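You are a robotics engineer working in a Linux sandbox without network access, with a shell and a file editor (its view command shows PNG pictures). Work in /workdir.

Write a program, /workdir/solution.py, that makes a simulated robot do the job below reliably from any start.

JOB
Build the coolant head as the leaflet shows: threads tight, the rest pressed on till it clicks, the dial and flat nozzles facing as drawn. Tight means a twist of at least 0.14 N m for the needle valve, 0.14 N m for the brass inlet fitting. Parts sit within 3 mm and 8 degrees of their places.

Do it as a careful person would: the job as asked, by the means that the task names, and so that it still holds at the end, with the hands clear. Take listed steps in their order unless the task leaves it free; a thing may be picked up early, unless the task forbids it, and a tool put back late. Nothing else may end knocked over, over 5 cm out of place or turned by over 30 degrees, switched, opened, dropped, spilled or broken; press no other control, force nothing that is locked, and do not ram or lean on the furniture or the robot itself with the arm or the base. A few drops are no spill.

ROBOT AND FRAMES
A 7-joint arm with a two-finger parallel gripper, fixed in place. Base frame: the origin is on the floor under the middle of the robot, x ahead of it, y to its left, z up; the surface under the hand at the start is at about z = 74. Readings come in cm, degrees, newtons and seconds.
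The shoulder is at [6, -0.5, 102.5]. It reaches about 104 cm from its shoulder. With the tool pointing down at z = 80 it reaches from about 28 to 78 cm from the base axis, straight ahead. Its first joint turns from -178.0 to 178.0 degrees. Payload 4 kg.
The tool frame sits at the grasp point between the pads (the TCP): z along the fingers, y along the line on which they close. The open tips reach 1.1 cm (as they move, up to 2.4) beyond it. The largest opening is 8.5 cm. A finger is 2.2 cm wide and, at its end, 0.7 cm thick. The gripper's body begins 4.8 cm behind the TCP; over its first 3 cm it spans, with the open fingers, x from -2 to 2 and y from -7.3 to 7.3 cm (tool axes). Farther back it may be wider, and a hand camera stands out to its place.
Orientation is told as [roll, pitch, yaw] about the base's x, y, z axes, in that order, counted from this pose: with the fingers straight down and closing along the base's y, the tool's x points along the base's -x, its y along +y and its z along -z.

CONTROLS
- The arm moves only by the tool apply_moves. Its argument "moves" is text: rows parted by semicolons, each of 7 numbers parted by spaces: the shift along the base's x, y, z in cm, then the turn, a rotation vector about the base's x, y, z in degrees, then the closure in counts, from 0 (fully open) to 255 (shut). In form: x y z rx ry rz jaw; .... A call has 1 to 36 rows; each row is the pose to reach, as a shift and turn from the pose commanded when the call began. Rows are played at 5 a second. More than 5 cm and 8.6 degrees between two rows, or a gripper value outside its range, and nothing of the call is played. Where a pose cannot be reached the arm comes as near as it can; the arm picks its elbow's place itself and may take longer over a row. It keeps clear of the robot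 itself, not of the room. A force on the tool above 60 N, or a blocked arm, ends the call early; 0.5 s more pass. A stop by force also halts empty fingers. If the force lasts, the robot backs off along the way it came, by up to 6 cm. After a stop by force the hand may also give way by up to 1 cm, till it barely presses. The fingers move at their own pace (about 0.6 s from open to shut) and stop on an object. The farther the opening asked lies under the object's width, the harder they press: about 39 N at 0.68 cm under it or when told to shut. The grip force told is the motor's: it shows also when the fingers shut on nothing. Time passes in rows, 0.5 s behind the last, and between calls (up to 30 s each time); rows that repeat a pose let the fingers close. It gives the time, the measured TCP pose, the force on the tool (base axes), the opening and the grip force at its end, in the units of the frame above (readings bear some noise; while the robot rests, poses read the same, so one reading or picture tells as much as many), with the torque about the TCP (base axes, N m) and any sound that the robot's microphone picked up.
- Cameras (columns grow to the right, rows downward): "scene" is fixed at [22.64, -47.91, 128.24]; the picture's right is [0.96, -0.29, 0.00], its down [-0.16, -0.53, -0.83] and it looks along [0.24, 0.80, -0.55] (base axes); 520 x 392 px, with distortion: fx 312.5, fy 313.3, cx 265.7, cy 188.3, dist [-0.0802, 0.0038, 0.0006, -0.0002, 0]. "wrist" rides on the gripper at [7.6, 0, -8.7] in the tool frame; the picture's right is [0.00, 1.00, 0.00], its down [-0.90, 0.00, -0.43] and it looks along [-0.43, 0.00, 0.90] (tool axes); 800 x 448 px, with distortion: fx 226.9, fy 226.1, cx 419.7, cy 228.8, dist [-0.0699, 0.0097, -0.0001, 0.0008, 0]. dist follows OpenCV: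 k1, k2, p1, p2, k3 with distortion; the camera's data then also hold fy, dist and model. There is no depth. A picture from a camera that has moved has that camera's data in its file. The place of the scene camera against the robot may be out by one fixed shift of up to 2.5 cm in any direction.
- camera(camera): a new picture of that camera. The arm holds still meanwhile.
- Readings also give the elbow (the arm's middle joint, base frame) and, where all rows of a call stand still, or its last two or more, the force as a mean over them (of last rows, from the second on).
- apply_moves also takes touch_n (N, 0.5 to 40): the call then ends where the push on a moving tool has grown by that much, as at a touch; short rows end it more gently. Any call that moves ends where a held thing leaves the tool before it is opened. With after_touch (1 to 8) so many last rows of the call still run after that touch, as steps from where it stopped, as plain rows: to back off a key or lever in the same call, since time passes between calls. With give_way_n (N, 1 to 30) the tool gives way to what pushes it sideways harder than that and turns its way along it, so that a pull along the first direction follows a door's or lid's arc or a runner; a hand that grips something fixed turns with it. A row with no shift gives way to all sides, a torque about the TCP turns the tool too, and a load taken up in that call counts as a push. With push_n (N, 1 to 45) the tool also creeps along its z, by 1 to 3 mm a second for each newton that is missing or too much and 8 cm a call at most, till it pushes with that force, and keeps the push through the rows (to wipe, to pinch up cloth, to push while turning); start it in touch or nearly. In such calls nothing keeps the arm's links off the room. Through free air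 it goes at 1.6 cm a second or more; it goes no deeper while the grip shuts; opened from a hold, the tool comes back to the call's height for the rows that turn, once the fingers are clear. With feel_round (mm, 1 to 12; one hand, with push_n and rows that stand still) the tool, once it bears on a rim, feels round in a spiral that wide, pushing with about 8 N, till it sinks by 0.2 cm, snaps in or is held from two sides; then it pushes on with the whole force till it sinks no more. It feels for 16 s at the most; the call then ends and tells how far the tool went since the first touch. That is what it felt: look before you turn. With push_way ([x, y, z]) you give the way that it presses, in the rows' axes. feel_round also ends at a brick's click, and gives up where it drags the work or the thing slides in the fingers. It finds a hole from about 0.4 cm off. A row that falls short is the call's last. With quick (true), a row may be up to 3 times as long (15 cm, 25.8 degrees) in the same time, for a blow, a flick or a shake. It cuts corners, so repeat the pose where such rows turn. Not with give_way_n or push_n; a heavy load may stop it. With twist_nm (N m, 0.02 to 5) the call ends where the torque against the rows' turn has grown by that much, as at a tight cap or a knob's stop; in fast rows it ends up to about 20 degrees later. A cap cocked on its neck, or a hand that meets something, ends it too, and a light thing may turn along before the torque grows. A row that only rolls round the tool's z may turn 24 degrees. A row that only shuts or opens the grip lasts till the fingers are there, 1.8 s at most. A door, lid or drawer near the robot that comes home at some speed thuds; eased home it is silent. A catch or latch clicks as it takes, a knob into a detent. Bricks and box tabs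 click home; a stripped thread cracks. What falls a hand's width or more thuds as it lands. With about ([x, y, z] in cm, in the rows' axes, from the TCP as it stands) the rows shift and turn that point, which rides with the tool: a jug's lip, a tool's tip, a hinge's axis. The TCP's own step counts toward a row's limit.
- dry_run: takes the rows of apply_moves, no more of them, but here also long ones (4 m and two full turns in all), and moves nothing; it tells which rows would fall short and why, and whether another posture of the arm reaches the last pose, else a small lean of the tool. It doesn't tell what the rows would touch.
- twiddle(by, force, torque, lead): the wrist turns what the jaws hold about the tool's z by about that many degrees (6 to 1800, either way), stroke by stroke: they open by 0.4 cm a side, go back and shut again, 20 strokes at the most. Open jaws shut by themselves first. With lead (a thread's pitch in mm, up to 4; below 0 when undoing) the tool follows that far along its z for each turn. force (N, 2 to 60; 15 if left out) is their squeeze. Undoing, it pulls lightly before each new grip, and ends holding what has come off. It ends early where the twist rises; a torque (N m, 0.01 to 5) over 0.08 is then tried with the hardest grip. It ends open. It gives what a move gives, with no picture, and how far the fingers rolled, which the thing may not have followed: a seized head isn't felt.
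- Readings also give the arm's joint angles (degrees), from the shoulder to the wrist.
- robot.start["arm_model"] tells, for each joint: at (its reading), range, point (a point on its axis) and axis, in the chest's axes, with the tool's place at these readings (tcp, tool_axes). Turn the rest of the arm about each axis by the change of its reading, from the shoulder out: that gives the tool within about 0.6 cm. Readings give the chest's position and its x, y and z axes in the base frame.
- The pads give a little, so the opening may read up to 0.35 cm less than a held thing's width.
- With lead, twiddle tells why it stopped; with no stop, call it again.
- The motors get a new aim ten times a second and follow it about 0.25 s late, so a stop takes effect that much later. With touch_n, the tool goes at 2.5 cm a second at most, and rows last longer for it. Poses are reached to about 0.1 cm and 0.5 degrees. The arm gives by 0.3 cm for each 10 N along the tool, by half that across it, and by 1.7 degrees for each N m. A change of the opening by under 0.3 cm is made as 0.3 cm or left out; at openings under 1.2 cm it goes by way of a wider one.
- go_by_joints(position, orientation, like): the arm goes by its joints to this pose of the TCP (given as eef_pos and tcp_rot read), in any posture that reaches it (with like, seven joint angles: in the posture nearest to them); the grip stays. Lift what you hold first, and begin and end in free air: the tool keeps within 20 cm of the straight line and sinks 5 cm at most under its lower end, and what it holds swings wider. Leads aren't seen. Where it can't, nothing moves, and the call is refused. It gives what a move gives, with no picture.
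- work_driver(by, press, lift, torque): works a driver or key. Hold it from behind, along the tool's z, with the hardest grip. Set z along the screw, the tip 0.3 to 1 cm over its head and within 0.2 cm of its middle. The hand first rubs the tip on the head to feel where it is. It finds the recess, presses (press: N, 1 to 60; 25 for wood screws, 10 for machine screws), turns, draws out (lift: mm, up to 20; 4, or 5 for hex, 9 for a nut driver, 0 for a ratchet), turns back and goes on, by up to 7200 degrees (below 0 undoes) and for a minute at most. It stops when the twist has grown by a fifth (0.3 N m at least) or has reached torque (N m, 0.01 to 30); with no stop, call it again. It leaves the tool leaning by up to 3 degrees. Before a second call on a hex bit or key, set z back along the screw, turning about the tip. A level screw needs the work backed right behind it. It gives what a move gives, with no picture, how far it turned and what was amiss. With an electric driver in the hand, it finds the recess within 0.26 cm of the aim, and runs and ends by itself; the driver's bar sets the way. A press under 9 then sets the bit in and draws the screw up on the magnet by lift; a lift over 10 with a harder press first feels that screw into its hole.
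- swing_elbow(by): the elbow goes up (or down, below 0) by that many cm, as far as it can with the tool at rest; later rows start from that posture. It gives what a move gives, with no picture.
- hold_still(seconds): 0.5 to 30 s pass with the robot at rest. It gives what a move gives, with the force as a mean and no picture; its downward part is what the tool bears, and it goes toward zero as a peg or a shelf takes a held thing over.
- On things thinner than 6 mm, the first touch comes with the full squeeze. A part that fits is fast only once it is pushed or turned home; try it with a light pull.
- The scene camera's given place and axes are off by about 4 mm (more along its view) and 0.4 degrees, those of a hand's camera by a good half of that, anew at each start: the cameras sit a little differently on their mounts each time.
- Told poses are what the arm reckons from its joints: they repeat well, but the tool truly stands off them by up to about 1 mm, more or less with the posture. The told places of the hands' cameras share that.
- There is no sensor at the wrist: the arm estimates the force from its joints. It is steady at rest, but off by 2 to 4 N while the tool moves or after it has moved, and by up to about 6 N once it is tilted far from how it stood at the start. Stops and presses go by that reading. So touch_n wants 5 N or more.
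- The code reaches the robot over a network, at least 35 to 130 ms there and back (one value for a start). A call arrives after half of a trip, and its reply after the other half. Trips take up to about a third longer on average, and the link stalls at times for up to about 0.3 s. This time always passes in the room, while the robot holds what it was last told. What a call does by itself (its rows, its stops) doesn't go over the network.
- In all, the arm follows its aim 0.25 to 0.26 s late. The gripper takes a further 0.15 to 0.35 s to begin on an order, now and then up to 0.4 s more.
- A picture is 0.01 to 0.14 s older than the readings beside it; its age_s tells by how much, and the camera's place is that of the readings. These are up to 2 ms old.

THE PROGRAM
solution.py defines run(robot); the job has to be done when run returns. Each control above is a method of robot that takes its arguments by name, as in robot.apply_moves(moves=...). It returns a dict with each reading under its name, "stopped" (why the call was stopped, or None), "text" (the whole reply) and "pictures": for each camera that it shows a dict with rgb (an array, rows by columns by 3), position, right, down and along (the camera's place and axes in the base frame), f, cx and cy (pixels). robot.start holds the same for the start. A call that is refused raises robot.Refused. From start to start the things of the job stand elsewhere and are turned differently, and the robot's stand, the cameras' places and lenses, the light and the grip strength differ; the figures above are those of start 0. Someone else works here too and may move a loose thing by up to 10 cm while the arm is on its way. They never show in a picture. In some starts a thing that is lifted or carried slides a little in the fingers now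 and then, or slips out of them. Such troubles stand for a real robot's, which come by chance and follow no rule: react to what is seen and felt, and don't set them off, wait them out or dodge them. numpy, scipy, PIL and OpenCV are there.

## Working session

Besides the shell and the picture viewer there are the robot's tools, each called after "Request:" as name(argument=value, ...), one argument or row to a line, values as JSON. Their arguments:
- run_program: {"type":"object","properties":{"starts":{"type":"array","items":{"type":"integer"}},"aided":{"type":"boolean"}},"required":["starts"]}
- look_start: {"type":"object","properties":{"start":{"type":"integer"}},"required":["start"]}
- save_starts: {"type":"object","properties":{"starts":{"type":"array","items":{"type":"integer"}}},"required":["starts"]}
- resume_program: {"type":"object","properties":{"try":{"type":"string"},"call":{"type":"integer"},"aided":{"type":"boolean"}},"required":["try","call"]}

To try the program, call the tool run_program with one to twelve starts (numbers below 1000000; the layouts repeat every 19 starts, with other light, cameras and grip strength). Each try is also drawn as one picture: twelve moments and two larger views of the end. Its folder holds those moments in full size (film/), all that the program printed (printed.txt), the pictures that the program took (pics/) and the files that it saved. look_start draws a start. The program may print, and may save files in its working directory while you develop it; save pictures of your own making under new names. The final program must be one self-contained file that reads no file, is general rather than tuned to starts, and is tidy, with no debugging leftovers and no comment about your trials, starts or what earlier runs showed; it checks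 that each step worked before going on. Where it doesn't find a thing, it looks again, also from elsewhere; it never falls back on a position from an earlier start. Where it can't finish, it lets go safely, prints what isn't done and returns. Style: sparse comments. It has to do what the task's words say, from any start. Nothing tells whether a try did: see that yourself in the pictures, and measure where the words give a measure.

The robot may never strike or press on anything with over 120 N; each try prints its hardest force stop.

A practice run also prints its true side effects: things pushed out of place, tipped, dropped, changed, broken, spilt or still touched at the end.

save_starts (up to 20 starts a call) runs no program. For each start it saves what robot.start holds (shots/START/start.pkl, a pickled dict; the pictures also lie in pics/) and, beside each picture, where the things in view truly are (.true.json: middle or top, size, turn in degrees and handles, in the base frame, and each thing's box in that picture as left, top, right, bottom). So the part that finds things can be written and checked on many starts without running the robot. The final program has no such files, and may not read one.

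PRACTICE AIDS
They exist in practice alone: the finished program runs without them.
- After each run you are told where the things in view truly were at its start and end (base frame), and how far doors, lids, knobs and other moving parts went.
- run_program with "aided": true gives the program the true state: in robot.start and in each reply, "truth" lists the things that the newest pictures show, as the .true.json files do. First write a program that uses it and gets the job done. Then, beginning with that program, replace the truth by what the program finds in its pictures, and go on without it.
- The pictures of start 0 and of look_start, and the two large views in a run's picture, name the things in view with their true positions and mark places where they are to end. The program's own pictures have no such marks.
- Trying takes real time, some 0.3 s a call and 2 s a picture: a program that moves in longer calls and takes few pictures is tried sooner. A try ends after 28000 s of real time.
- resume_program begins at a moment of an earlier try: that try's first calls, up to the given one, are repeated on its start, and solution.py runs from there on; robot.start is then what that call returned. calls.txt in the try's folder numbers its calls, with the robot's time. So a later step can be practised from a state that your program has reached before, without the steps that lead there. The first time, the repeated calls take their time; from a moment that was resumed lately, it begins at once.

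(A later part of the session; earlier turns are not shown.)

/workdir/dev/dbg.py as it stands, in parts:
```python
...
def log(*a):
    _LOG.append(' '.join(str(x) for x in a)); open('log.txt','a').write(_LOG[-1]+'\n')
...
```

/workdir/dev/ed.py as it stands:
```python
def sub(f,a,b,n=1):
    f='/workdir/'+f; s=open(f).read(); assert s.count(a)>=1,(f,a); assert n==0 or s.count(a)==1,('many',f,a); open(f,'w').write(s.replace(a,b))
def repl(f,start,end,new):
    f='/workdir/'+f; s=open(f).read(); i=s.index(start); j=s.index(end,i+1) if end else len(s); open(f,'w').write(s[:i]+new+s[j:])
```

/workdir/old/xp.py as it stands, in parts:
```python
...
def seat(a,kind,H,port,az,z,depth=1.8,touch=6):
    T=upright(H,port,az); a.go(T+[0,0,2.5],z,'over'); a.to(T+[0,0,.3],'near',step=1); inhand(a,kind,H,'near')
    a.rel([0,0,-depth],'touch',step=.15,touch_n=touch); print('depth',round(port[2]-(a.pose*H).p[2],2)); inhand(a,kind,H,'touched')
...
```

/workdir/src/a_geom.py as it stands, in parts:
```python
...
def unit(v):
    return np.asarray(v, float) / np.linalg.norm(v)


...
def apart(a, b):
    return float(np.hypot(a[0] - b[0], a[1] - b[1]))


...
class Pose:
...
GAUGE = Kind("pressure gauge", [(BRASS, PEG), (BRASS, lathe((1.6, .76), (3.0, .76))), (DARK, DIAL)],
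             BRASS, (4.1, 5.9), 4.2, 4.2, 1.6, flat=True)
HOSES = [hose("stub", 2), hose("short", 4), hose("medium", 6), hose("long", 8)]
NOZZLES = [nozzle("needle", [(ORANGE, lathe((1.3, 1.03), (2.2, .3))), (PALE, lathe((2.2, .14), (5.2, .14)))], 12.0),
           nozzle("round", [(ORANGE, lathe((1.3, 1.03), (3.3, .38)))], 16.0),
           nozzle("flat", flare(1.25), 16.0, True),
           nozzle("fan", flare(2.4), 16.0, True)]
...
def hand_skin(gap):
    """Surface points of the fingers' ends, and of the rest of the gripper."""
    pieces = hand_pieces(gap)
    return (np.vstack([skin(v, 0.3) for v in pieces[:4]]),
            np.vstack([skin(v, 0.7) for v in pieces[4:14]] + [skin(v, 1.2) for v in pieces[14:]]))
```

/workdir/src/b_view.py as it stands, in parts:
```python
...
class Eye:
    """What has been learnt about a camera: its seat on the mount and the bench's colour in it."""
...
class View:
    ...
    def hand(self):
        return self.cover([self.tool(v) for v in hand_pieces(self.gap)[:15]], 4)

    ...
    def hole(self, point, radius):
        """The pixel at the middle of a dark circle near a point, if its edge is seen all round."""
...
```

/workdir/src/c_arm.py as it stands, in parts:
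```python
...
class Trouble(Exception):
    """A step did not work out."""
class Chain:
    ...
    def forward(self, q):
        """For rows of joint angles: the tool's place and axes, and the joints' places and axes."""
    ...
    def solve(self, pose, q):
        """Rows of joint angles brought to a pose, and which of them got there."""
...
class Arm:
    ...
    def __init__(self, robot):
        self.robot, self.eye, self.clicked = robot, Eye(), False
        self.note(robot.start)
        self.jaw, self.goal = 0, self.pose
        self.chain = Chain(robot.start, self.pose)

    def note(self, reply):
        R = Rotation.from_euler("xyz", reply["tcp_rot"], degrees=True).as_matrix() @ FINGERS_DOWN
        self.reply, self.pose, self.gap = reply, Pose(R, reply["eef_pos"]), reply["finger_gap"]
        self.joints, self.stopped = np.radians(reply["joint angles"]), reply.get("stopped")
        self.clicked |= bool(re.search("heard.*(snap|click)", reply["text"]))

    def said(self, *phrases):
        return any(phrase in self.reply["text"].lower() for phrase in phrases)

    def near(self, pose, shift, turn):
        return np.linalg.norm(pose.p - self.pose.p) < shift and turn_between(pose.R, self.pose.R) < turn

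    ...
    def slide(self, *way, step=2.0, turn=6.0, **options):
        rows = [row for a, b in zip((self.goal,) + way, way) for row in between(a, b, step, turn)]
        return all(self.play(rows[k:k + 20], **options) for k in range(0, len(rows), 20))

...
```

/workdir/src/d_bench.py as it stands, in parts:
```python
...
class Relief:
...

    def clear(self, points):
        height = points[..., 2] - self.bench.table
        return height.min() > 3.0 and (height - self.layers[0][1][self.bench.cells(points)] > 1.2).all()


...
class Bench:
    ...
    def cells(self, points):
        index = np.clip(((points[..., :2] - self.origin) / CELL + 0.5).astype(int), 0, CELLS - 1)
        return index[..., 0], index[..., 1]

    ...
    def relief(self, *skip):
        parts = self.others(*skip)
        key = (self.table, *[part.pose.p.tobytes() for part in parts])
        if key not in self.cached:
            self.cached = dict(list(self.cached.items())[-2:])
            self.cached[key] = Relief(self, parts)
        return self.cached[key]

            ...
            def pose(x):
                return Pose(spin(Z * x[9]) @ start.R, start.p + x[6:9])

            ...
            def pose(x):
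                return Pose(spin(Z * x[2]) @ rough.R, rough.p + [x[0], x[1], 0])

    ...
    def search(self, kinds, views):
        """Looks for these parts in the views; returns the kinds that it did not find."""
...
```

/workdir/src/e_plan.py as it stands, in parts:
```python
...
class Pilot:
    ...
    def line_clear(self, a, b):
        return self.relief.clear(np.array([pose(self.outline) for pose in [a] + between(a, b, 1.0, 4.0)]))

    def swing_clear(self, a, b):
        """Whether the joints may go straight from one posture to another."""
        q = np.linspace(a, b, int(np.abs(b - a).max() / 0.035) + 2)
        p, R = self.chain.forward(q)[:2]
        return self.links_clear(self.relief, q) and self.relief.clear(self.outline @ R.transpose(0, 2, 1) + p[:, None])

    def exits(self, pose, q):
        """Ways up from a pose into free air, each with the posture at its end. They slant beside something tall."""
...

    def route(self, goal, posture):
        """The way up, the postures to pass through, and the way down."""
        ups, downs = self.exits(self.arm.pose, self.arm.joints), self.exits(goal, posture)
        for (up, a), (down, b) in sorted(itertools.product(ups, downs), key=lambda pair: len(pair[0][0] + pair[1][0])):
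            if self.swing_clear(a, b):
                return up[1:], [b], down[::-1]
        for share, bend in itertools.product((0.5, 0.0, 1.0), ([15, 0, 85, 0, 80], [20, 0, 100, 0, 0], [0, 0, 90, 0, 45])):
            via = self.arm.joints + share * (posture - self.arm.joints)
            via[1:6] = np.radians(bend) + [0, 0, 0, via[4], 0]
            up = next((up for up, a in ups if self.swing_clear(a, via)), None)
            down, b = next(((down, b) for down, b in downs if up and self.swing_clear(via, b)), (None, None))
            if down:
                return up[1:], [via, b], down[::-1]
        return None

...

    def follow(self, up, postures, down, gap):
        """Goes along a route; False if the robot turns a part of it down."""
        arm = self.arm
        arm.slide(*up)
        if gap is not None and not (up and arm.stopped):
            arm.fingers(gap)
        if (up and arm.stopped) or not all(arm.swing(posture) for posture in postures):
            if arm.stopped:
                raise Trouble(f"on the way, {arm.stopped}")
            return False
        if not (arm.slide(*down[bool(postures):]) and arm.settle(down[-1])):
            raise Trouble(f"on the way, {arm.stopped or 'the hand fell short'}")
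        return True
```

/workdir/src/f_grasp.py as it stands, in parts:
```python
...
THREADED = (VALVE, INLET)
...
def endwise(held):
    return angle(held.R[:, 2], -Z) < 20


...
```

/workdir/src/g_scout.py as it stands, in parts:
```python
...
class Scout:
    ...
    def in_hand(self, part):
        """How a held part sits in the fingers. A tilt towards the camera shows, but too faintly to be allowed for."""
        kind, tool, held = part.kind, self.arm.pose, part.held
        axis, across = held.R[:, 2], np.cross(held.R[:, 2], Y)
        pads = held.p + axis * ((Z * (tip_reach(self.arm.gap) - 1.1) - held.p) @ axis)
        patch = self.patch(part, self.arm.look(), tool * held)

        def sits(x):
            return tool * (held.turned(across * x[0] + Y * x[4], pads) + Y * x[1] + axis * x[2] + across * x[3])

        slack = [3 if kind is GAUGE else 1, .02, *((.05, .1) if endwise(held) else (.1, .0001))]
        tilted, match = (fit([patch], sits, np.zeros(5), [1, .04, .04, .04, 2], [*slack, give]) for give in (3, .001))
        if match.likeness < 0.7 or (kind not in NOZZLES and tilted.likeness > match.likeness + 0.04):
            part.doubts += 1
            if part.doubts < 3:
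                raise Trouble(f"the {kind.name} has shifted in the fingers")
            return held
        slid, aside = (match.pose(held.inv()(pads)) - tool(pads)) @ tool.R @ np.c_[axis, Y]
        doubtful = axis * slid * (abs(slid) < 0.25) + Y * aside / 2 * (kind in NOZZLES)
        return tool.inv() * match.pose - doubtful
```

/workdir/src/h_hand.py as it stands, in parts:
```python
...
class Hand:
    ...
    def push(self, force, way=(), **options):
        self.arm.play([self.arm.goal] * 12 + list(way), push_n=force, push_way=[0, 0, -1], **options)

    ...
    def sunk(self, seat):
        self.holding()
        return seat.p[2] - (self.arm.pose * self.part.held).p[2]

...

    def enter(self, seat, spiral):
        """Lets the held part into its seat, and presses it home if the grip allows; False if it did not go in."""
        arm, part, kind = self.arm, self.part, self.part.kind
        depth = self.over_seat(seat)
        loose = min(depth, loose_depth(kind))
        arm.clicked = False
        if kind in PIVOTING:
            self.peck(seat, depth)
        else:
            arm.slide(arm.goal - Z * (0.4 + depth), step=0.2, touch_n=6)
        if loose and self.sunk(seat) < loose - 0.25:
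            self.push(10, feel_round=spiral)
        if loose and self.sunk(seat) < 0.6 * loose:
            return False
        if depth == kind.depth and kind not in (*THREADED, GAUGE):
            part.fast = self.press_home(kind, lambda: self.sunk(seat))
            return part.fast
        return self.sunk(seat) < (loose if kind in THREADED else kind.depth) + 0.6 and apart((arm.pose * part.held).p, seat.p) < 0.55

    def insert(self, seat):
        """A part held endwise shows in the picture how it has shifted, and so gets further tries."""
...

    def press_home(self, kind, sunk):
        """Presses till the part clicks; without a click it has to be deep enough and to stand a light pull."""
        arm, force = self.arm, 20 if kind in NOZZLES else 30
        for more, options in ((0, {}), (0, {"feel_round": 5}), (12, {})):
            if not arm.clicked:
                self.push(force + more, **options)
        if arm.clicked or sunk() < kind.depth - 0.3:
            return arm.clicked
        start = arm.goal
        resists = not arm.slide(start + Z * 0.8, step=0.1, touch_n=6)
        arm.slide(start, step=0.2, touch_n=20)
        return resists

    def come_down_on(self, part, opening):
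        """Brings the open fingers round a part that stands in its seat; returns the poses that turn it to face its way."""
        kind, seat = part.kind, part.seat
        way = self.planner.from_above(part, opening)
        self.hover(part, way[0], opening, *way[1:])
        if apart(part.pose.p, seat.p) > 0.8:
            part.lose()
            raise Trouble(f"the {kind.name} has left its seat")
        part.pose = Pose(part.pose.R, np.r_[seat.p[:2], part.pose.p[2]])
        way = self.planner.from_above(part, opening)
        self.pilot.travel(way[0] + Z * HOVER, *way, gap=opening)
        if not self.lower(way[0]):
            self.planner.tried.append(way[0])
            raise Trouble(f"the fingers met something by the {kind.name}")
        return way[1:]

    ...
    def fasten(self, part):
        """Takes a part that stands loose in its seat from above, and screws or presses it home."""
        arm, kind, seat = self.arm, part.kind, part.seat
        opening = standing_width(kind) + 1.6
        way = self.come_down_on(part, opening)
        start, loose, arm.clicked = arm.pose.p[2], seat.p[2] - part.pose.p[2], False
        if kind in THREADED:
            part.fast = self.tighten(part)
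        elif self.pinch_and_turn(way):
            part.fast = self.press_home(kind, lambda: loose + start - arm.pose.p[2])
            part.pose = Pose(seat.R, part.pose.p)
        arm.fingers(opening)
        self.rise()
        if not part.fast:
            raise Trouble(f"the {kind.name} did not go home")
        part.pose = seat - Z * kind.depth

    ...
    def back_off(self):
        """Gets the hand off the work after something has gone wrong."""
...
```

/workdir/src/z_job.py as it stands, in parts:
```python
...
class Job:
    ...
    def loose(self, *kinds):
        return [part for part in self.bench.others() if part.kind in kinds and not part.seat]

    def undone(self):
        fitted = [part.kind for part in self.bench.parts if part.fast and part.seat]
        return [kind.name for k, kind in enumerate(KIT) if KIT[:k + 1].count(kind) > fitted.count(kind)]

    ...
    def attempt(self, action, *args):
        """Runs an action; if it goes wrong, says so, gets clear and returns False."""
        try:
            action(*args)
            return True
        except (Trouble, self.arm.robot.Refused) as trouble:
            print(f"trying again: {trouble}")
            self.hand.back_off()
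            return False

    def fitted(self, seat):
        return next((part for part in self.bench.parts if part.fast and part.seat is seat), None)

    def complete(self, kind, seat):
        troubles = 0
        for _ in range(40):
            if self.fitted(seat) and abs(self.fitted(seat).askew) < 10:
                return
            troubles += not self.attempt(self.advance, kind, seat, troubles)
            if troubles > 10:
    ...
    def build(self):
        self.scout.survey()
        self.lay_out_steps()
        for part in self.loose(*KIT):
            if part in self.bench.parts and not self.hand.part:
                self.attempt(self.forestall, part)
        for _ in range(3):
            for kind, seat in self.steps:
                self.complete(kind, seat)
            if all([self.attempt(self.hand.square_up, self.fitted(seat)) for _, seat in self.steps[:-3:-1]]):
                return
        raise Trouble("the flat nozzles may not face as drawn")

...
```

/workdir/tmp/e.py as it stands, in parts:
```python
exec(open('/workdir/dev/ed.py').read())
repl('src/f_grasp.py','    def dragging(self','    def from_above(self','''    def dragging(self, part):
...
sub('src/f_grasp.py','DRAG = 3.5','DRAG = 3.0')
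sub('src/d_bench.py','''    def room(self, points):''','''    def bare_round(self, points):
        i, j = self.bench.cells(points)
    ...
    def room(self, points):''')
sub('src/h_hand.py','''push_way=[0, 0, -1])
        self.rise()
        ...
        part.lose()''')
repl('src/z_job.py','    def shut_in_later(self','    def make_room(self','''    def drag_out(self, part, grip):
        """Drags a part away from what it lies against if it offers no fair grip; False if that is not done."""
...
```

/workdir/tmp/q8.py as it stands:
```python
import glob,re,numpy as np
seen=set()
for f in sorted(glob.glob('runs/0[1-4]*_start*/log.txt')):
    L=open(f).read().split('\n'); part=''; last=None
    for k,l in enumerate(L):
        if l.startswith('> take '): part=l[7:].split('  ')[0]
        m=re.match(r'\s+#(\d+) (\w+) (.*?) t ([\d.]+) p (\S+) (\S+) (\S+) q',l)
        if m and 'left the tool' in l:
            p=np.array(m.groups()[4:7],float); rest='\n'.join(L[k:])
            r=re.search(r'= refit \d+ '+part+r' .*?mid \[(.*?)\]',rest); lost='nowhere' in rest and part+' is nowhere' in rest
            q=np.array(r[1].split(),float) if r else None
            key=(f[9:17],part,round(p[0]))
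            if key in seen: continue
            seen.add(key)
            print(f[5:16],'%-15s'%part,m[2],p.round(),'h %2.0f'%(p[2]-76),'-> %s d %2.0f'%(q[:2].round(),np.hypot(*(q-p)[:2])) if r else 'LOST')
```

```bash
cd /workdir && python3 tmp/q8.py; cat > tmp/q11.py <<'E'
import glob,re,numpy as np,sys
tot=[];
for f in sorted(glob.glob('runs/0%s*_start*/log.txt'%sys.argv[1])):
    hold=False; part=''; hi=0; act=''; t0=0; path=[]
    for l in open(f):
        if l.startswith('> take '): part=l[7:].split('  ')[0]
        if l.startswith('> '): act=l.split()[1]
        m=re.match(r'\s+#(\d+) (\w+) (.*?) t ([\d.]+) p (\S+) (\S+) (\S+) q.* gap (\S+)',l)
        if not m: continue
        p=np.array(m.groups()[4:7],float)
        if ' 255]' in m[3] and not hold and act=='take': hold=True; path=[]; t0=float(m[4]); z0=p[2]
        if hold:
            path.append(np.r_[p,float(m[4])])
            if m[2]=='apply' and ' 255]' not in m[3]:
                hold=False; P=np.array(path); top=P[:,2].max()-max(P[0,2],P[-1,2]+2)
                tot.append((top,P[-1,3]-t0,act))
                if top>9: print(f[5:16],'%-15s'%part,act,'#'+m[1],P[0,:3].round(),'->',P[-1,:3].round(),'top',P[P[:,2].argmax(),:3].round(),'%.0fs'%(P[-1,3]-t0))
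T=np.array([t[:2] for t in tot]); print(len(T),np.histogram(T[:,0],[-9,3,5,7,9,12,15,20,40])[0])
E
python3 tmp/q11.py 4
```

```text
019_start19 needle valve    go_by [64. 28. 82.] h  6 -> [67. 20.] d  9
019_start19 needle valve    go_by [42. 31. 81.] h  5 -> [43. 29.] d  2
019_start19 stopper         apply [44. 32. 79.] h  3 -> [42. 29.] d  3
020_start39 needle nozzle   apply [ 37.  29. 106.] h 30 -> [24. 30.] d 13
020_start39 needle nozzle   go_by [ 32.  64. 110.] h 34 -> [31. 60.] d  4
026_start48 stopper         go_by [40. 39. 85.] h  9 -> [43. 39.] d  2
026_start48 stopper         go_by [43. 27. 85.] h  9 -> [33. 24.] d 11
026_start48 fan nozzle      apply [66. 21. 80.] h  4 -> [66. 22.] d  1
026_start50 needle valve    apply [49. 66. 81.] h  5 -> [61. 42.] d 27
026_start50 needle valve    go_by [42. 31. 84.] h  8 -> [40. 34.] d  3
026_start50 round nozzle    apply [36. 40. 88.] h 12 -> [45. 38.] d 10
026_start51 stub hose       apply [ 58. -30. 105.] h 29 -> [ 67. -17.] d 16
026_start52 stub hose       go_by [46. 30. 83.] h  7 -> [23. 61.] d 38
026_start52 stub hose       go_by [41. 37. 82.] h  6 LOST
027_start48 stopper         go_by [56. 73. 81.] h  5 -> [58. 72.] d  2
027_start48 stub hose       apply [ 50. -23.  93.] h 17 -> [ 50. -22.] d  1
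028_start48 stopper         go_by [66. 70. 81.] h  5 -> [69. 69.] d  3
028_start48 stub hose       apply [ 51. -22.  81.] h  5 -> [ 54. -21.] d  3
031_start58 flat nozzle     apply [58. 25. 81.] h  5 -> [58. 24.] d  1
031_start61 needle valve    go_by [49. 35. 82.] h  6 -> [45. 36.] d  5
031_start61 inlet fitting   go_by [47. 31. 85.] h  9 -> [62. 23.] d 17
031_start61 pressure gauge  go_by [44. 28. 81.] h  5 -> [45. 36.] d  8
031_start62 stub hose       go_by [ 55. -21.  91.] h 15 -> [ 55. -18.] d  2
035_start53                 apply [64. 30. 77.] h  1 LOST
035_start58                 apply [43. 33. 80.] h  4 LOST
035_start58                 apply [66. 38. 81.] h  5 LOST
036_start53                 apply [ 43. -23.  78.] h  2 LOST
036_start58                 apply [ 46. -30.  77.] h  1 LOST
040_start74 stopper         go_by [59. 31. 82.] h  6 -> [58. 36.] d  6
040_start74 needle nozzle   go_by [43. 22. 82.] h  6 -> [43. 16.] d  5
040_start79 inlet fitting   go_by [71. 18. 82.] h  6 -> [82. 14.] d 12
040_start80 needle valve    go_by [51. 28. 84.] h  8 -> [48. 19.] d  9
042_start78 inlet fitting   go_by [46. 30. 81.] h  5 -> [51. 26.] d  6
042_start81 needle valve    go_by [48. 28. 82.] h  6 -> [45. 21.] d  8
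042_start81 pressure gauge  go_by [49. 15. 84.] h  8 -> [41.  9.] d 10
042_start82 needle valve    apply [34. 40. 81.] h  5 -> [33. 42.] d  2
042_start84 fan nozzle      apply [73. 14. 77.] h  1 -> [66. 10.] d  9
042_start86 flat nozzle     go_by [ 47.  24. 105.] h 29 LOST
040_start73 needle valve    insert #64 [ 78. -22.  77.] -> [ 54. -21.  81.] top [ 54. -21.  95.] 36s
040_start73 needle valve    insert #158 [55. -3. 77.] -> [ 46. -30.  81.] top [ 46. -30.  95.] 31s
040_start73 needle valve    insert #216 [52. -9. 77.] -> [ 42. -34.  81.] top [ 42. -34.  95.] 28s
040_start73 stub hose       insert #438 [ 17. -48.  76.] -> [ 57. -25.  81.] top [ 57. -25. 104.] 22s
040_start73 medium hose     insert #486 [ 34. -61.  86.] -> [ 50. -33.  87.] top [ 31. -56. 110.] 23s
040_start73 long hose       insert #507 [ 40. -54.  89.] -> [ 47. -37.  90.] top [ 47. -37. 101.] 19s
040_start73 needle nozzle   insert #534 [ 33. -51.  76.] -> [ 57. -24.  83.] top [ 57. -24. 111.] 47s
040_start73 round nozzle    insert #581 [ 28. -43.  77.] -> [ 53. -28.  85.] top [ 53. -28. 114.] 40s
040_start73 flat nozzle     insert #619 [ 25. -47.  76.] -> [ 50. -32.  89.] top [ 50. -32. 111.] 22s
040_start74 needle valve    lay_down #204 [68. 27. 77.] -> [37. 38. 77.] top [37. 38. 88.] 11s
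040_start74 inlet fitting   insert #270 [46. 58. 77.] -> [50. 37. 82.] top [ 50.  38. 104.] 32s
040_start74 stopper         lay_down #333 [58. 36. 77.] -> [37. 37. 77.] top [58. 36. 88.] 16s
040_start74 stopper         insert #355 [35. 38. 77.] -> [49. 10. 80.] top [ 49.  10. 103.] 20s
040_start74 pressure gauge  insert #407 [71.  7. 77.] -> [54. 13. 82.] top [ 71.   7. 106.] 20s
040_start74 stub hose       lay_down #446 [67. 20. 77.] -> [35. 40. 77.] top [35. 40. 88.] 23s
040_start74 stub hose       insert #475 [34. 41. 76.] -> [52. 33. 81.] top [52. 33. 99.] 28s
040_start74 medium hose     insert #520 [63. -3. 86.] -> [54. 22. 87.] top [ 58.  -3. 116.] 25s
040_start74 long hose       insert #539 [62.  6. 89.] -> [54. 17. 90.] top [ 54.  17. 101.] 16s
040_start74 needle nozzle   insert #593 [42. 17. 77.] -> [52. 33. 83.] top [ 42.  17. 107.] 26s
040_start74 round nozzle    insert #621 [45.  3. 77.] -> [52. 28. 86.] top [ 52.  28. 103.] 30s
040_start74 flat nozzle     insert #643 [45. -6. 76.] -> [52. 23. 89.] top [ 52.  23. 102.] 20s
040_start74 fan nozzle      insert #679 [ 51. -18.  76.] -> [53. 16. 91.] top [ 53.  16. 105.] 20s
040_start75 needle valve    insert #98 [60. 23. 77.] -> [49. 26. 81.] top [49. 26. 94.] 24s
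040_start75 needle valve    insert #209 [35. 40. 77.] -> [49. 16. 81.] top [49. 16. 95.] 31s
040_start75 inlet fitting   lay_down #236 [65. 32. 76.] -> [37. 37. 76.] top [37. 37. 88.] 17s
040_start75 inlet fitting   insert #258 [34. 39. 77.] -> [51. 38. 82.] top [ 51.  38. 104.] 28s
040_start75 stub hose       insert #375 [ 47. -18.  77.] -> [55. 31. 81.] top [ 47. -18. 100.] 24s
040_start75 medium hose     insert #418 [ 61. -14.  86.] -> [54. 22. 87.] top [ 61. -14. 110.] 29s
040_start75 long hose       insert #443 [61. -4. 89.] -> [54. 17. 90.] top [ 54.  17. 104.] 27s
040_start75 needle nozzle   insert #462 [50. -3. 77.] -> [52. 33. 83.] top [ 52.  33. 105.] 21s
040_start75 round nozzle    insert #484 [ 71. -14.  77.] -> [52. 28. 86.] top [ 52.  28. 108.] 24s
040_start75 flat nozzle     insert #513 [67. 14. 77.] -> [52. 23. 88.] top [ 52.  23. 117.] 30s
040_start75 fan nozzle      lay_down #546 [45.  8. 76.] -> [37. 38. 76.] top [45.  8. 88.] 20s
040_start75 fan nozzle      insert #568 [37. 38. 76.] -> [53. 16. 91.] top [ 53.  16. 109.] 24s
040_start76 needle valve    insert #94 [66. 30. 77.] -> [54. 21. 81.] top [ 53.  21. 103.] 18s
040_start76 needle valve    insert #185 [41. 33. 77.] -> [53. 11. 81.] top [53. 11. 95.] 25s
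040_start76 pressure gauge  insert #297 [45. 16. 77.] -> [59.  5. 82.] top [59.  5. 93.] 42s
040_start76 stub hose       insert #339 [ 53. -15.  76.] -> [58. 28. 81.] top [ 57.  28. 110.] 24s
040_start76 medium hose     insert #387 [ 68. -16.  86.] -> [59. 17. 87.] top [ 64. -15. 110.] 28s
040_start76 long hose       insert #413 [68. -6. 89.] -> [59. 12. 90.] top [ 59.  12. 101.] 44s
040_start76 needle nozzle   insert #436 [ 62. -26.  77.] -> [57. 28. 83.] top [ 57.  28. 105.] 29s
040_start76 round nozzle    insert #459 [45.  2. 77.] -> [57. 23. 86.] top [ 57.  23. 114.] 23s
040_start76 flat nozzle     insert #486 [43. -8. 76.] -> [58. 18. 89.] top [ 44.  -9. 100.] 28s
040_start77 needle valve    insert #80 [47. 58. 77.] -> [48. 28. 81.] top [48. 29. 98.] 19s
040_start77 needle valve    insert #144 [64. 61. 77.] -> [49. 16. 81.] top [ 59.  57. 100.] 23s
040_start77 needle valve    lay_down #177 [69. 32. 77.] -> [47. -9. 77.] top [ 47.  -9. 100.] 18s
040_start77 needle valve    insert #201 [46. -6. 77.] -> [49. 11. 82.] top [49. 11. 99.] 22s
040_start77 inlet fitting   insert #252 [34. 50. 77.] -> [51. 33. 82.] top [ 34.  50. 100.] 26s
040_start77 pressure gauge  insert #332 [61. 32. 77.] -> [53.  5. 82.] top [ 53.   5. 100.] 25s
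040_start77 stub hose       lay_down #370 [67. 11. 76.] -> [34. 27. 76.] top [34. 27. 88.] 17s
040_start77 stub hose       insert #396 [34. 25. 77.] -> [54. 27. 81.] top [54. 27. 99.] 32s
040_start77 medium hose     insert #439 [ 59. -15.  86.] -> [54. 17. 87.] top [ 54. -14. 116.] 28s
040_start77 long hose       insert #464 [60. -6. 89.] -> [54. 12. 90.] top [ 54.  12. 104.] 27s
040_start77 needle nozzle   lay_down #489 [69.  3. 77.] -> [38. 28. 77.] top [ 38.  28. 106.] 26s
040_start79 needle valve    insert #61 [50. 41. 77.] -> [58. 18. 82.] top [58. 18. 95.] 18s
040_start79 needle valve    insert #190 [47. 27. 77.] -> [59.  1. 81.] top [59.  1. 95.] 24s
040_start79 stopper         lay_down #308 [76. 44. 77.] -> [44. 34. 77.] top [ 44.  34. 100.] 23s
040_start79 pressure gauge  lay_down #369 [ 81. -12.  77.] -> [ 49. -17.  77.] top [ 72. -11. 106.] 22s
040_start79 pressure gauge  insert #390 [ 46. -20.  76.] -> [65. -3. 82.] top [ 55.  -2. 105.] 24s
040_start79 medium hose     insert #480 [ 72. -24.  86.] -> [63.  7. 87.] top [ 69. -23. 110.] 25s
040_start79 long hose       insert #503 [ 72. -15.  89.] -> [64.  2. 90.] top [ 64.   2. 101.] 51s
040_start79 needle nozzle   insert #524 [ 82. -29.  77.] -> [62. 18. 83.] top [ 62.  18. 105.] 23s
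040_start79 round nozzle    insert #566 [ 52. -20.  77.] -> [62. 13. 86.] top [ 62.  13. 108.] 42s
040_start80 needle valve    insert #161 [48. 21. 77.] -> [53.  2. 81.] top [54.  2. 95.] 19s
040_start80 needle valve    insert #215 [44. 31. 77.] -> [53. -4. 81.] top [54. -4. 95.] 26s
040_start80 stopper         insert #350 [45. 33. 76.] -> [53. -9. 80.] top [53. -9. 94.] 30s
040_start80 pressure gauge  lay_down #382 [ 63. -30.  76.] -> [42. 33. 77.] top [ 63. -30.  99.] 18s
040_start80 pressure gauge  insert #403 [43. 31. 76.] -> [58. -7. 82.] top [ 58.  -7. 111.] 17s
040_start80 stub hose       insert #453 [ 46. -16.  76.] -> [57. 13. 81.] top [58. 13. 99.] 27s
040_start80 medium hose     insert #498 [ 63. -20.  86.] -> [59.  2. 87.] top [ 59.   2. 110.] 25s
040_start80 long hose       insert #517 [ 65. -10.  89.] -> [59. -3. 90.] top [ 59.  -3. 101.] 14s
040_start80 needle nozzle   insert #541 [ 54. -33.  76.] -> [57. 14. 83.] top [ 57.  14. 105.] 24s
040_start80 round nozzle    insert #569 [ 52. -43.  76.] -> [58.  8. 86.] top [58.  8. 99.] 24s
040_start80 flat nozzle     insert #617 [44. 34. 76.] -> [58.  3. 88.] top [ 58.   3. 111.] 20s
040_start80 fan nozzle      lay_down #663 [ 44. -33.  77.] -> [ 49. -23.  77.] top [ 58.  -4. 105.] 54s
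042_start78 needle valve    insert #93 [75. 17. 77.] -> [53.  1. 81.] top [53.  1. 98.] 19s
042_start78 needle valve    insert #200 [45. 29. 77.] -> [53. -9. 82.] top [53. -9. 94.] 24s
042_start78 inlet fitting   insert #263 [50. 29. 77.] -> [55. 13. 82.] top [ 56.  12. 104.] 20s
042_start78 stopper         insert #297 [70.  7. 77.] -> [ 53. -14.  80.] top [ 53. -14. 103.] 17s
042_start78 pressure gauge  lay_down #329 [ 75. -33.  76.] -> [ 49. -28.  76.] top [ 49. -28. 100.] 15s
042_start78 pressure gauge  insert #349 [ 47. -30.  77.] -> [ 59. -12.  82.] top [ 59. -12. 111.] 18s
042_start78 stub hose       lay_down #388 [ 72. -22.  76.] -> [ 52. -26.  76.] top [ 64. -20. 105.] 22s
042_start78 medium hose     insert #469 [ 64. -30.  86.] -> [59. -3. 85.] top [ 60. -28. 110.] 61s
042_start78 long hose       insert #492 [ 65. -21.  89.] -> [59. -8. 90.] top [ 59.  -8. 104.] 25s
042_start78 needle nozzle   insert #518 [ 53. -42.  76.] -> [58.  8. 83.] top [ 58.   8. 111.] 45s
042_start78 round nozzle    insert #544 [ 42. -15.  76.] -> [58.  3. 86.] top [58.  3. 99.] 21s
042_start78 flat nozzle     lay_down #565 [64. -0. 77.] -> [ 51. -27.  77.] top [ 60.  -0. 100.] 21s
042_start78 flat nozzle     insert #590 [ 51. -27.  76.] -> [58. -2. 89.] top [ 58.  -2. 111.] 22s
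042_start78 fan nozzle      insert #627 [ 42. -36.  77.] -> [58. -9. 91.] top [ 58.  -9. 105.] 19s
042_start81 needle valve    insert #92 [45. 36. 77.] -> [54. 12. 81.] top [54. 12. 99.] 16s
042_start81 needle valve    insert #202 [46. 23. 77.] -> [53.  0. 81.] top [ 53.   0. 103.] 16s
042_start81 stopper         insert #297 [43. 31. 77.] -> [53. -4. 80.] top [ 53.  -5. 103.] 28s
042_start81 medium hose     insert #485 [ 74. -26.  86.] -> [58.  7. 87.] top [ 68. -24. 105.] 20s
042_start81 needle nozzle   insert #531 [ 64. -13.  77.] -> [57. 18. 83.] top [ 57.  18. 111.] 23s
042_start81 round nozzle    lay_down #550 [64. -1. 77.] -> [ 54. -18.  77.] top [64. -1. 88.] 14s
042_start81 round nozzle    insert #580 [ 54. -18.  77.] -> [57. 13. 86.] top [ 57.  13. 114.] 35s
042_start81 flat nozzle     insert #603 [38. -8. 76.] -> [57.  8. 89.] top [ 58.   8. 106.] 18s
042_start82 needle valve    lay_down #97 [65. 44. 77.] -> [33. 42. 78.] top [33. 42. 91.] 14s
042_start82 needle valve    lay_down #178 [67. 68. 77.] -> [29. 45. 77.] top [67. 67. 91.] 16s
042_start82 inlet fitting   insert #313 [33. 42. 77.] -> [51. 48. 82.] top [ 51.  48. 100.] 17s
042_start82 pressure gauge  insert #399 [36. 30. 77.] -> [54. 23. 82.] top [ 51.  22. 100.] 17s
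042_start82 stub hose       insert #442 [63. 30. 77.] -> [55. 42. 81.] top [63. 30. 95.] 22s
042_start82 medium hose     insert #491 [61. -1. 86.] -> [54. 33. 87.] top [ 61.  -1. 110.] 20s
042_start82 long hose       insert #511 [61.  9. 89.] -> [54. 27. 90.] top [ 54.  27. 101.] 15s
042_start82 needle nozzle   lay_down #530 [60. 38. 77.] -> [31. 45. 77.] top [59. 37. 92.] 13s
042_start82 round nozzle    insert #579 [ 50. -15.  77.] -> [52. 38. 86.] top [ 52.  38. 108.] 21s
042_start82 flat nozzle     insert #622 [36. 32. 77.] -> [52. 32. 89.] top [ 52.  32. 117.] 22s
042_start83 needle valve    insert #175 [43. 32. 77.] -> [54.  6. 82.] top [54.  6. 95.] 41s
042_start83 needle valve    insert #228 [43. 32. 77.] -> [54.  1. 82.] top [54.  1. 95.] 23s
042_start83 stopper         insert #323 [72. 20. 77.] -> [53. -5. 80.] top [53. -5. 98.] 17s
042_start83 pressure gauge  lay_down #353 [67. 11. 76.] -> [40. 34. 76.] top [40. 34. 94.] 14s
042_start83 pressure gauge  insert #373 [41. 32. 76.] -> [60. -3. 82.] top [ 57.  -3. 100.] 18s
042_start83 stub hose       insert #435 [ 39. -40.  76.] -> [57. 18. 81.] top [58. 18. 99.] 22s
042_start83 medium hose     insert #485 [ 72. -22.  86.] -> [59.  7. 87.] top [ 68. -21. 101.] 20s
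042_start83 needle nozzle   lay_down #526 [70.  4. 77.] -> [42. 34. 77.] top [68.  4. 88.] 17s
042_start83 needle nozzle   insert #552 [42. 33. 76.] -> [57. 18. 83.] top [57. 18. 96.] 22s
042_start83 round nozzle    insert #595 [ 57. -18.  77.] -> [57. 13. 86.] top [ 57.  13. 114.] 23s
042_start83 flat nozzle     lay_down #651 [44. 12. 77.] -> [42. 33. 77.] top [ 57.   8. 106.] 52s
042_start83 flat nozzle     insert #671 [42. 33. 76.] -> [58.  8. 89.] top [ 58.   8. 111.] 21s
042_start84 needle valve    lay_down #139 [69. 46. 77.] -> [40. 38. 77.] top [ 40.  38. 100.] 25s
042_start84 needle valve    insert #209 [40. 35. 77.] -> [49.  6. 82.] top [49.  6. 99.] 24s
042_start84 stopper         lay_down #281 [59. 23. 77.] -> [39. 36. 77.] top [59. 23. 88.] 16s
042_start84 stopper         insert #303 [37. 37. 77.] -> [48.  0. 80.] top [ 48.   0. 103.] 21s
042_start84 pressure gauge  insert #355 [38. 35. 76.] -> [54.  3. 82.] top [ 46.   2. 111.] 24s
042_start84 stub hose       insert #401 [62. 14. 77.] -> [55. 22. 81.] top [ 55.  21. 110.] 29s
042_start84 medium hose     insert #443 [ 58. -22.  86.] -> [54. 12. 87.] top [ 58. -22. 110.] 18s
042_start84 long hose       insert #466 [ 60. -13.  89.] -> [54.  7. 90.] top [ 54.   7. 104.] 26s
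042_start84 needle nozzle   insert #496 [ 80. -12.  77.] -> [52. 24. 81.] top [ 52.  24. 111.] 41s
042_start84 round nozzle    insert #524 [ 52. -30.  76.] -> [52. 18. 86.] top [ 52.  18. 103.] 24s
042_start84 fan nozzle      lay_down #587 [67.  7. 76.] -> [38. 36. 76.] top [ 67.   7. 100.] 30s
042_start84 fan nozzle      insert #616 [39. 36. 76.] -> [53.  6. 91.] top [ 53.   6. 105.] 44s
042_start84 fan nozzle      lay_down #669 [73. 14. 77.] -> [66. 10. 77.] top [70. 14. 89.] 16s
042_start84 fan nozzle      insert #700 [66. 10. 77.] -> [53.  5. 91.] top [ 53.   5. 109.] 27s
042_start85 needle valve    insert #124 [65. 36. 77.] -> [ 53. -14.  81.] top [ 53. -14.  98.] 17s
042_start85 needle valve    insert #174 [46. 32. 77.] -> [ 54. -17.  81.] top [ 54. -17.  99.] 19s
042_start85 inlet fitting   insert #225 [46. 30. 77.] -> [55.  4. 82.] top [ 55.   4. 105.] 21s
042_start85 stopper         insert #259 [71. -9. 77.] -> [ 52. -24.  80.] top [ 71.  -9. 107.] 20s
042_start85 pressure gauge  insert #295 [ 51. -50.  77.] -> [ 59. -22.  82.] top [ 59. -22. 105.] 19s
042_start85 stub hose       insert #337 [ 71. -57.  77.] -> [57. -2. 81.] top [57. -2. 99.] 25s
042_start85 medium hose     insert #382 [ 72. -40.  86.] -> [ 58. -13.  87.] top [ 65. -36. 105.] 23s
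042_start85 needle nozzle   lay_down #444 [ 64. -12.  77.] -> [ 41. -25.  77.] top [ 57. -10. 101.] 16s
042_start85 needle nozzle   insert #473 [ 42. -24.  77.] -> [57. -1. 83.] top [ 57.  -1. 111.] 27s
042_start85 round nozzle    insert #513 [ 36. -39.  77.] -> [59. -6. 86.] top [59. -6. 99.] 23s
042_start85 fan nozzle      insert #595 [ 46. -38.  77.] -> [ 57. -19.  91.] top [ 57. -19. 109.] 21s
042_start86 needle valve    insert #59 [41. 48. 77.] -> [48. 33. 81.] top [48. 33. 95.] 21s
042_start86 needle valve    lay_down #97 [68. 51. 77.] -> [29. 43. 77.] top [ 29.  43. 106.] 26s
042_start86 needle valve    lay_down #214 [59. 31. 76.] -> [36. 35. 76.] top [36. 35. 88.] 13s
042_start86 needle valve    insert #239 [37. 32. 77.] -> [49. 16. 82.] top [49. 16. 95.] 43s
042_start86 inlet fitting   lay_down #285 [46. 44. 77.] -> [33. 40. 77.] top [50. 39. 99.] 49s
042_start86 inlet fitting   insert #302 [33. 40. 77.] -> [51. 38. 82.] top [ 51.  38. 104.] 16s
042_start86 stopper         lay_down #335 [71. 68. 77.] -> [36. 45. 76.] top [36. 45. 88.] 15s
042_start86 pressure gauge  lay_down #393 [74.  7. 76.] -> [35. 41. 76.] top [ 70.   7. 105.] 16s
042_start86 pressure gauge  insert #415 [36. 38. 77.] -> [55. 13. 82.] top [ 45.  10. 105.] 19s
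042_start86 stub hose       insert #467 [ 42. -25.  77.] -> [55. 32. 81.] top [ 55.  32. 110.] 38s
042_start86 medium hose     insert #516 [56. -9. 86.] -> [54. 22. 87.] top [ 56.  -9. 110.] 28s
042_start86 long hose       insert #542 [58.  1. 89.] -> [54. 17. 90.] top [ 54.  17. 108.] 26s
042_start86 needle nozzle   insert #570 [79. -7. 77.] -> [52. 33. 82.] top [ 75.  -7. 106.] 28s
042_start86 round nozzle    insert #596 [ 67. -20.  77.] -> [52. 28. 85.] top [ 52.  28. 114.] 34s
042_start87 needle valve    insert #62 [73. 15. 77.] -> [53. 18. 82.] top [53. 18. 95.] 20s
042_start87 needle valve    insert #92 [70. 46. 77.] -> [54. 12. 82.] top [54. 12. 99.] 16s
042_start87 stopper         insert #252 [39. 49. 77.] -> [53. -5. 80.] top [ 53.  -5. 103.] 18s
042_start87 pressure gauge  insert #287 [ 42. -20.  76.] -> [60. -3. 82.] top [ 56.  -2. 100.] 18s
042_start87 stub hose       lay_down #324 [73. -8. 77.] -> [ 52. -19.  77.] top [ 65.  -7. 106.] 15s
042_start87 stub hose       insert #349 [ 51. -21.  77.] -> [57. 18. 81.] top [ 51. -21.  95.] 26s
042_start87 medium hose     insert #395 [ 66. -23.  86.] -> [59.  7. 87.] top [ 62. -21. 110.] 20s
042_start87 long hose       insert #418 [ 66. -13.  89.] -> [59.  2. 90.] top [ 59.   2. 104.] 25s
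042_start87 needle nozzle   insert #447 [40. -9. 77.] -> [57. 18. 83.] top [59. -1. 99.] 31s
042_start87 round nozzle    insert #495 [ 54. -18.  77.] -> [57. 13. 86.] top [ 57.  13. 114.] 24s
042_start87 flat nozzle     insert #523 [42. 10. 76.] -> [57.  8. 89.] top [ 42.  10. 106.] 26s
313 [50 42 27 25 47 10 33 79]
```

```bash
cd /workdir && cp -r src src_042 && python3 - <<'E'
exec(open('/workdir/dev/ed.py').read())
# 1 nozzle tilt
sub('src/g_scout.py',"slack = [3 if kind is GAUGE else 1, .02,","slack = [3 if kind is GAUGE else .001 if kind in NOZZLES else 1, .02,")
# 2, 3 pressing
sub('src/h_hand.py','''            self.push(10, feel_round=spiral)
        if loose and self.sunk(seat) < 0.6 * loose:
            return False
        if depth == kind.depth and kind not in (*THREADED, GAUGE):
            part.fast = self.press_home(kind, lambda: self.sunk(seat))
            return part.fast
''','''            self.push(10, feel_round=spiral)
        if loose and self.sunk(seat) < 0.6 * loose:
            return False
        if kind in HOSES and endwise(part.held):
            self.straighten(seat)
        if depth == kind.depth and kind not in (*THREADED, GAUGE):
            part.fast = self.press_home(kind)
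            return part.fast or (self.sunk(seat) > kind.depth - 0.3 and self.stands_pull())
''')
sub('src/h_hand.py','''    def enter(self, seat, spiral):''','''    def straighten(self, seat):
        """A hose that was dragged into its hole has swung between the pads; this brings its top back over the hole."""
        arm = self.arm
        across = unit(np.cross(arm.goal.R[:, 1], Z))
        off = (seat.p - (arm.goal * self.part.held).p) @ across
        if abs(off) > 0.15:
            arm.slide(arm.goal + across * off, step=0.15, touch_n=8)

    def enter(self, seat, spiral):''')
repl('src/h_hand.py','    def press_home(self','    def come_down_on','''    def press_home(self, kind):
        """Presses the gripped part in; True once it clicks."""
        force = 20 if kind in NOZZLES else 30
        for more, options in ((0, {}), (0, {"feel_round": 5}), (12, {})):
            if not self.arm.clicked:
                self.push(force + more, **options)
        return self.arm.clicked

    def stands_pull(self):
        start = self.arm.goal
        resists = not self.arm.slide(start + Z * 0.8, step=0.1, touch_n=6)
        self.arm.slide(start, step=0.2, touch_n=20)
        return resists

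''')
sub('src/h_hand.py','''            part.fast = self.press_home(kind, lambda: loose + start - arm.pose.p[2])
''','''            part.fast = self.press_home(kind) or (loose + start - arm.pose.p[2] > kind.depth - 0.3 and self.stands_pull())
''')
sub('src/h_hand.py','''        """Takes a part that stands loose in its seat from above, and screws or presses it home."""''',
'''        """Takes a part that stands in its seat from above, and screws it in or presses it till it clicks or proves to be home."""''')
# 4 pop
sub('src/c_arm.py',"self.robot, self.eye, self.clicked = robot, Eye(), False","self.robot, self.eye, self.clicked, self.pops = robot, Eye(), False, []")
sub('src/c_arm.py','''reply["text"]))

    def said''','''reply["text"]))
        self.pops += [self.pose.p] * bool(re.search("heard.*pop", reply["text"]))

    def said''')
sub('src/z_job.py','''            self.hand.back_off()
            return False
''','''            self.hand.back_off()
            return False
        finally:
            self.heed_pops()

    def heed_pops(self):
        """A pop means that a push fit has come out again, so the one nearest to the hand counts as loose."""
        pressed = [part for part in self.bench.parts if part.seat and part.kind not in THREADED]
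        while self.arm.pops and pressed:
            place = self.arm.pops.pop()
            min(pressed, key=lambda part: np.linalg.norm(part.pose(Z * part.kind.length) - place)).fast = False
''')
sub('src/z_job.py','''            if all([self.attempt(self.hand.square_up, self.fitted(seat)) for _, seat in self.steps[:-3:-1]]):
                return
''','''            flats = [self.fitted(seat) for _, seat in self.steps[:-3:-1]]
            if all(part and self.attempt(self.hand.square_up, part) for part in flats) and not self.undone():
                return
''')
# 5 low carrying
sub('src/d_bench.py','''    def clear(self, points):
        height = points[..., 2] - self.bench.table
        return height.min() > 3.0 and (height - self.layers[0][1][self.bench.cells(points)] > 1.2).all()
''','''    def lack(self, points):
        """How much higher each point has to be to pass safely."""
        return np.maximum(3.0, self.layers[0][1][self.bench.cells(points)] + 1.2) - (points[..., 2] - self.bench.table)

    def clear(self, points):
        return self.lack(points).max() < 0
''')
repl('src/e_plan.py','    def route(self','    def follow(self','''    def through(self, ups, vias, downs):
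        up = next((up for up, a in ups if self.swing_clear(a, vias[0])), None)
        down, b = next(((down, b) for down, b in downs if up and self.swing_clear(vias[-1], b)), (None, None))
        return down and (up[1:], [*vias, b], down[::-1])

    def low_route(self, ups, downs):
        """Turns the hand as the joints would on their straight way, but keeps it low and goes in short stretches."""
        if not (ups and downs):
            return None
        a, b = ups[0][1], downs[0][1]
        ends = self.chain.forward(np.array([a, b]))[0]
        q = np.linspace(a, b, 4 * int(max(np.abs(b - a).max() / 0.45, apart(*ends) / 8)) + 9)
        p, R = np.linspace(*ends, len(q)), self.chain.forward(q)[1]
        lack = ndimage.maximum_filter1d(self.relief.lack(self.outline @ R.transpose(0, 2, 1) + p[:, None]).max(1), 9)
        for spare in (1.5, 4.0):
            vias, there = self.chain.solve(Pose(R[4:-1:4], (p + np.outer(np.maximum(0, lack + spare), Z))[4:-1:4]), q[4:-1:4])
            route = there.all() and all(map(self.swing_clear, vias, vias[1:])) and self.through(ups, vias, downs)
            if route:
                return route
        return None

    def route(self, ups, downs):
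        """The way up, the postures to pass through, and the way down."""
        for (up, a), (down, b) in sorted(itertools.product(ups, downs), key=lambda pair: len(pair[0][0] + pair[1][0])):
            if self.swing_clear(a, b):
                return up[1:], [b], down[::-1]
        for share, bend in itertools.product((0.5, 0.0, 1.0), ([15, 0, 85, 0, 80], [20, 0, 100, 0, 0], [0, 0, 90, 0, 45])):
            via = ups and downs and ups[0][1] + share * (downs[0][1] - ups[0][1])
            via[1:6] = np.radians(bend) + [0, 0, 0, via[4], 0]
            route = self.through(ups, [via], downs)
            if route:
                return route
        return None

    def travel(self, goal, *then, gap=None):
        """Takes the hand to a pose, opening it to gap, in a posture from which it can go on through the poses then."""
        arm, self.relief = self.arm, self.bench.relief()
        skins = [hand_skin(round(width, 1)) for width in {arm.gap, arm.gap if gap is None else gap}]
        load = [part.held(part.kind.points) for part in self.bench.parts if part.held]
        self.outline = np.vstack([points[::every] for both in skins for points, every in zip(both, (7, 2))] + load)
        postures, choices = self.postures(goal, *then), []
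        if postures and np.abs(postures[0] - arm.joints).max() < 0.4 and arm.near(goal, 8, 20) and self.line_clear(arm.pose, goal):
            return self.follow([], [], [goal], gap)
        for posture in postures:
            choices += [posture] * (len(choices) < 4 and all(np.abs(posture - q).max() > 0.5 for q in choices))
        for plan, posture in itertools.product([self.low_route] * bool(load) + [self.route], choices):
            ups, downs = self.exits(arm.pose, arm.joints), self.exits(goal, posture)
            route = ups and downs and plan(ups, downs)
            if route and self.follow(*route, gap):
                return True
        raise Trouble("there is no clear way for the hand")

''')
sub('src/e_plan.py','''        if not (ups and downs):
            return None
''','')
sub('src/e_plan.py',"via = ups and downs and ups[0][1]","via = ups[0][1]")
E
cat >> dev/j1.py <<'E'
def _route(name):
    f=getattr(Pilot,name)
    def g(self,ups,downs):
        t=_time.process_time(); r=f(self,ups,downs)
        if any(p.held for p in self.bench.parts):
            q=np.array([ups[0][1]]+(r[1] if r else [downs[0][1]])); z=self.chain.forward(q)[0][:,2]
            log('  = route',name,'ok' if r else 'NO','dq',np.degrees(q[-1]-q[0]).round().astype(int),'z',*z.round().astype(int),'ends',*([round(w[-1].p[2]) for w in (r[0],r[2][::-1]) if w] if r else []),'%.1fs'%(_time.process_time()-t))
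        return r
    setattr(Pilot,name,g)
_route('route'); _route('low_route')
E
sh dev/mk.sh j1
```

```text
01:30:07
```

Request:
run_program(
  starts=[81,86],
)

```text
start 81: the program ran to its end; ended at 1789 s after 769 calls; force stops 0; side effects: none; picture: runs/043_start81/film.png
truly, at the start (base frame, cm): needle valve middle [52.8, 53.0, 75.1], turned 128.0 degrees; needle valve middle [47.1, 34.6, 75.1], turned -79.0 degrees; needle valve middle [71.1, 34.0, 75.1], turned 129.0 degrees; needle valve middle [46.3, 23.0, 75.1], turned -50.0 degrees; brass inlet fitting middle [68.9, 11.0, 75.2], turned -119.0 degrees; pressure gauge middle [49.2, 15.0, 75.1], turned 0.0 degrees; stub coolant hose middle [50.8, 2.6, 75.0], turned 83.0 degrees; short coolant hose middle [74.1, -11.5, 79.6], turned -91.0 degrees; medium coolant hose middle [73.9, -25.9, 81.1], turned -91.0 degrees; long coolant hose middle [74.0, -16.3, 82.5], turned -91.0 degrees; needle nozzle middle [63.8, -13.9, 74.7], turned -79.0 degrees; round nozzle middle [64.5, -1.3, 74.9], turned -5.0 degrees; flat nozzle middle [37.9, -8.3, 74.8], turned 50.0 degrees; fan nozzle middle [37.1, -21.6, 74.8], turned -130.0 degrees; valve block middle [61.0, 39.5, 75.2], turned -90.0 degrees
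truly, at the end (base frame, cm): needle valve middle [54.2, 7.3, 78.3], turned -147.0 degrees; needle valve middle [54.2, 12.7, 78.3], turned -129.0 degrees; needle valve middle [54.2, 1.9, 78.3], turned -144.0 degrees; needle valve middle [54.2, 18.1, 78.3], turned 155.0 degrees; brass inlet fitting middle [56.5, 23.5, 78.8], turned -135.0 degrees; black stopper middle [54.2, -3.5, 77.4], turned -101.0 degrees; pressure gauge middle [58.8, -3.5, 79.4], turned -90.0 degrees; stub coolant hose middle [58.8, 18.1, 79.2], turned -107.0 degrees; short coolant hose middle [58.8, 12.7, 80.7], turned 0.0 degrees; medium coolant hose middle [58.8, 7.3, 82.1], turned 13.0 degrees; long coolant hose middle [58.8, 1.9, 83.6], turned -13.0 degrees; needle nozzle middle [58.8, 18.1, 84.3], turned 173.0 degrees; round nozzle middle [58.8, 12.7, 86.3], turned 150.0 degrees; flat nozzle middle [58.8, 7.3, 89.5], turned 90.0 degrees; fan nozzle middle [58.8, 1.9, 92.3], turned 90.0 degrees; hose block middle [74.0, -16.3, 75.2], turned -91.0 degrees
trying again: the fingers missed the stopper
trying again: the fan nozzle slipped out
trying again: the fan nozzle has shifted in the fingers
the coolant head is built

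start 86: the program ran to its end; ended at 1877 s after 795 calls; force stops 0; side effects: none; picture: runs/043_start86/film.png
truly, at the start (base frame, cm): needle valve middle [58.2, 31.3, 75.1], turned 90.0 degrees; needle valve middle [45.5, 23.8, 75.1], turned -124.0 degrees; needle valve middle [41.5, 49.8, 75.1], turned 101.0 degrees; needle valve middle [67.7, 50.9, 75.1], turned -140.0 degrees; brass inlet fitting middle [42.5, 44.1, 75.2], turned 4.0 degrees; pressure gauge middle [73.3, 7.4, 75.1], turned 19.0 degrees; stub coolant hose middle [41.4, -24.1, 75.0], turned -60.0 degrees; short coolant hose middle [58.5, 5.5, 79.6], turned -101.0 degrees; medium coolant hose middle [55.8, -8.7, 81.1], turned -101.0 degrees; long coolant hose middle [57.6, 0.8, 82.5], turned -101.0 degrees; needle nozzle middle [78.9, -6.1, 74.7], turned 111.0 degrees; round nozzle middle [66.8, -20.4, 74.9], turned 169.0 degrees; flat nozzle middle [82.1, 11.9, 74.8], turned 173.0 degrees; fan nozzle middle [66.2, 21.3, 74.8], turned 153.0 degrees
truly, at the end (base frame, cm): needle valve middle [49.2, 16.9, 78.3], turned -106.0 degrees; needle valve middle [49.2, 22.3, 78.3], turned -121.0 degrees; needle valve middle [49.2, 33.1, 78.3], turned -165.0 degrees; needle valve middle [49.2, 27.7, 78.3], turned -146.0 degrees; brass inlet fitting middle [51.5, 38.5, 78.8], turned -151.0 degrees; black stopper middle [49.2, 11.5, 77.4], turned -110.0 degrees; pressure gauge middle [53.8, 11.5, 79.4], turned -90.0 degrees; stub coolant hose middle [53.8, 33.1, 79.2], turned -58.0 degrees; short coolant hose middle [53.8, 27.7, 80.7], turned 2.0 degrees; medium coolant hose middle [53.8, 22.3, 82.1], turned 114.0 degrees; long coolant hose middle [53.8, 16.9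, 83.6], turned 95.0 degrees; needle nozzle middle [53.9, 33.1, 84.3], turned 170.0 degrees; round nozzle middle [53.8, 27.7, 86.3], turned 179.0 degrees; flat nozzle middle [53.8, 22.3, 89.4], turned 90.0 degrees; fan nozzle middle [53.9, 16.9, 92.3], turned 90.0 degrees; hose block middle [57.6, 0.8, 75.2], turned -101.0 degrees
the coolant head is built
```

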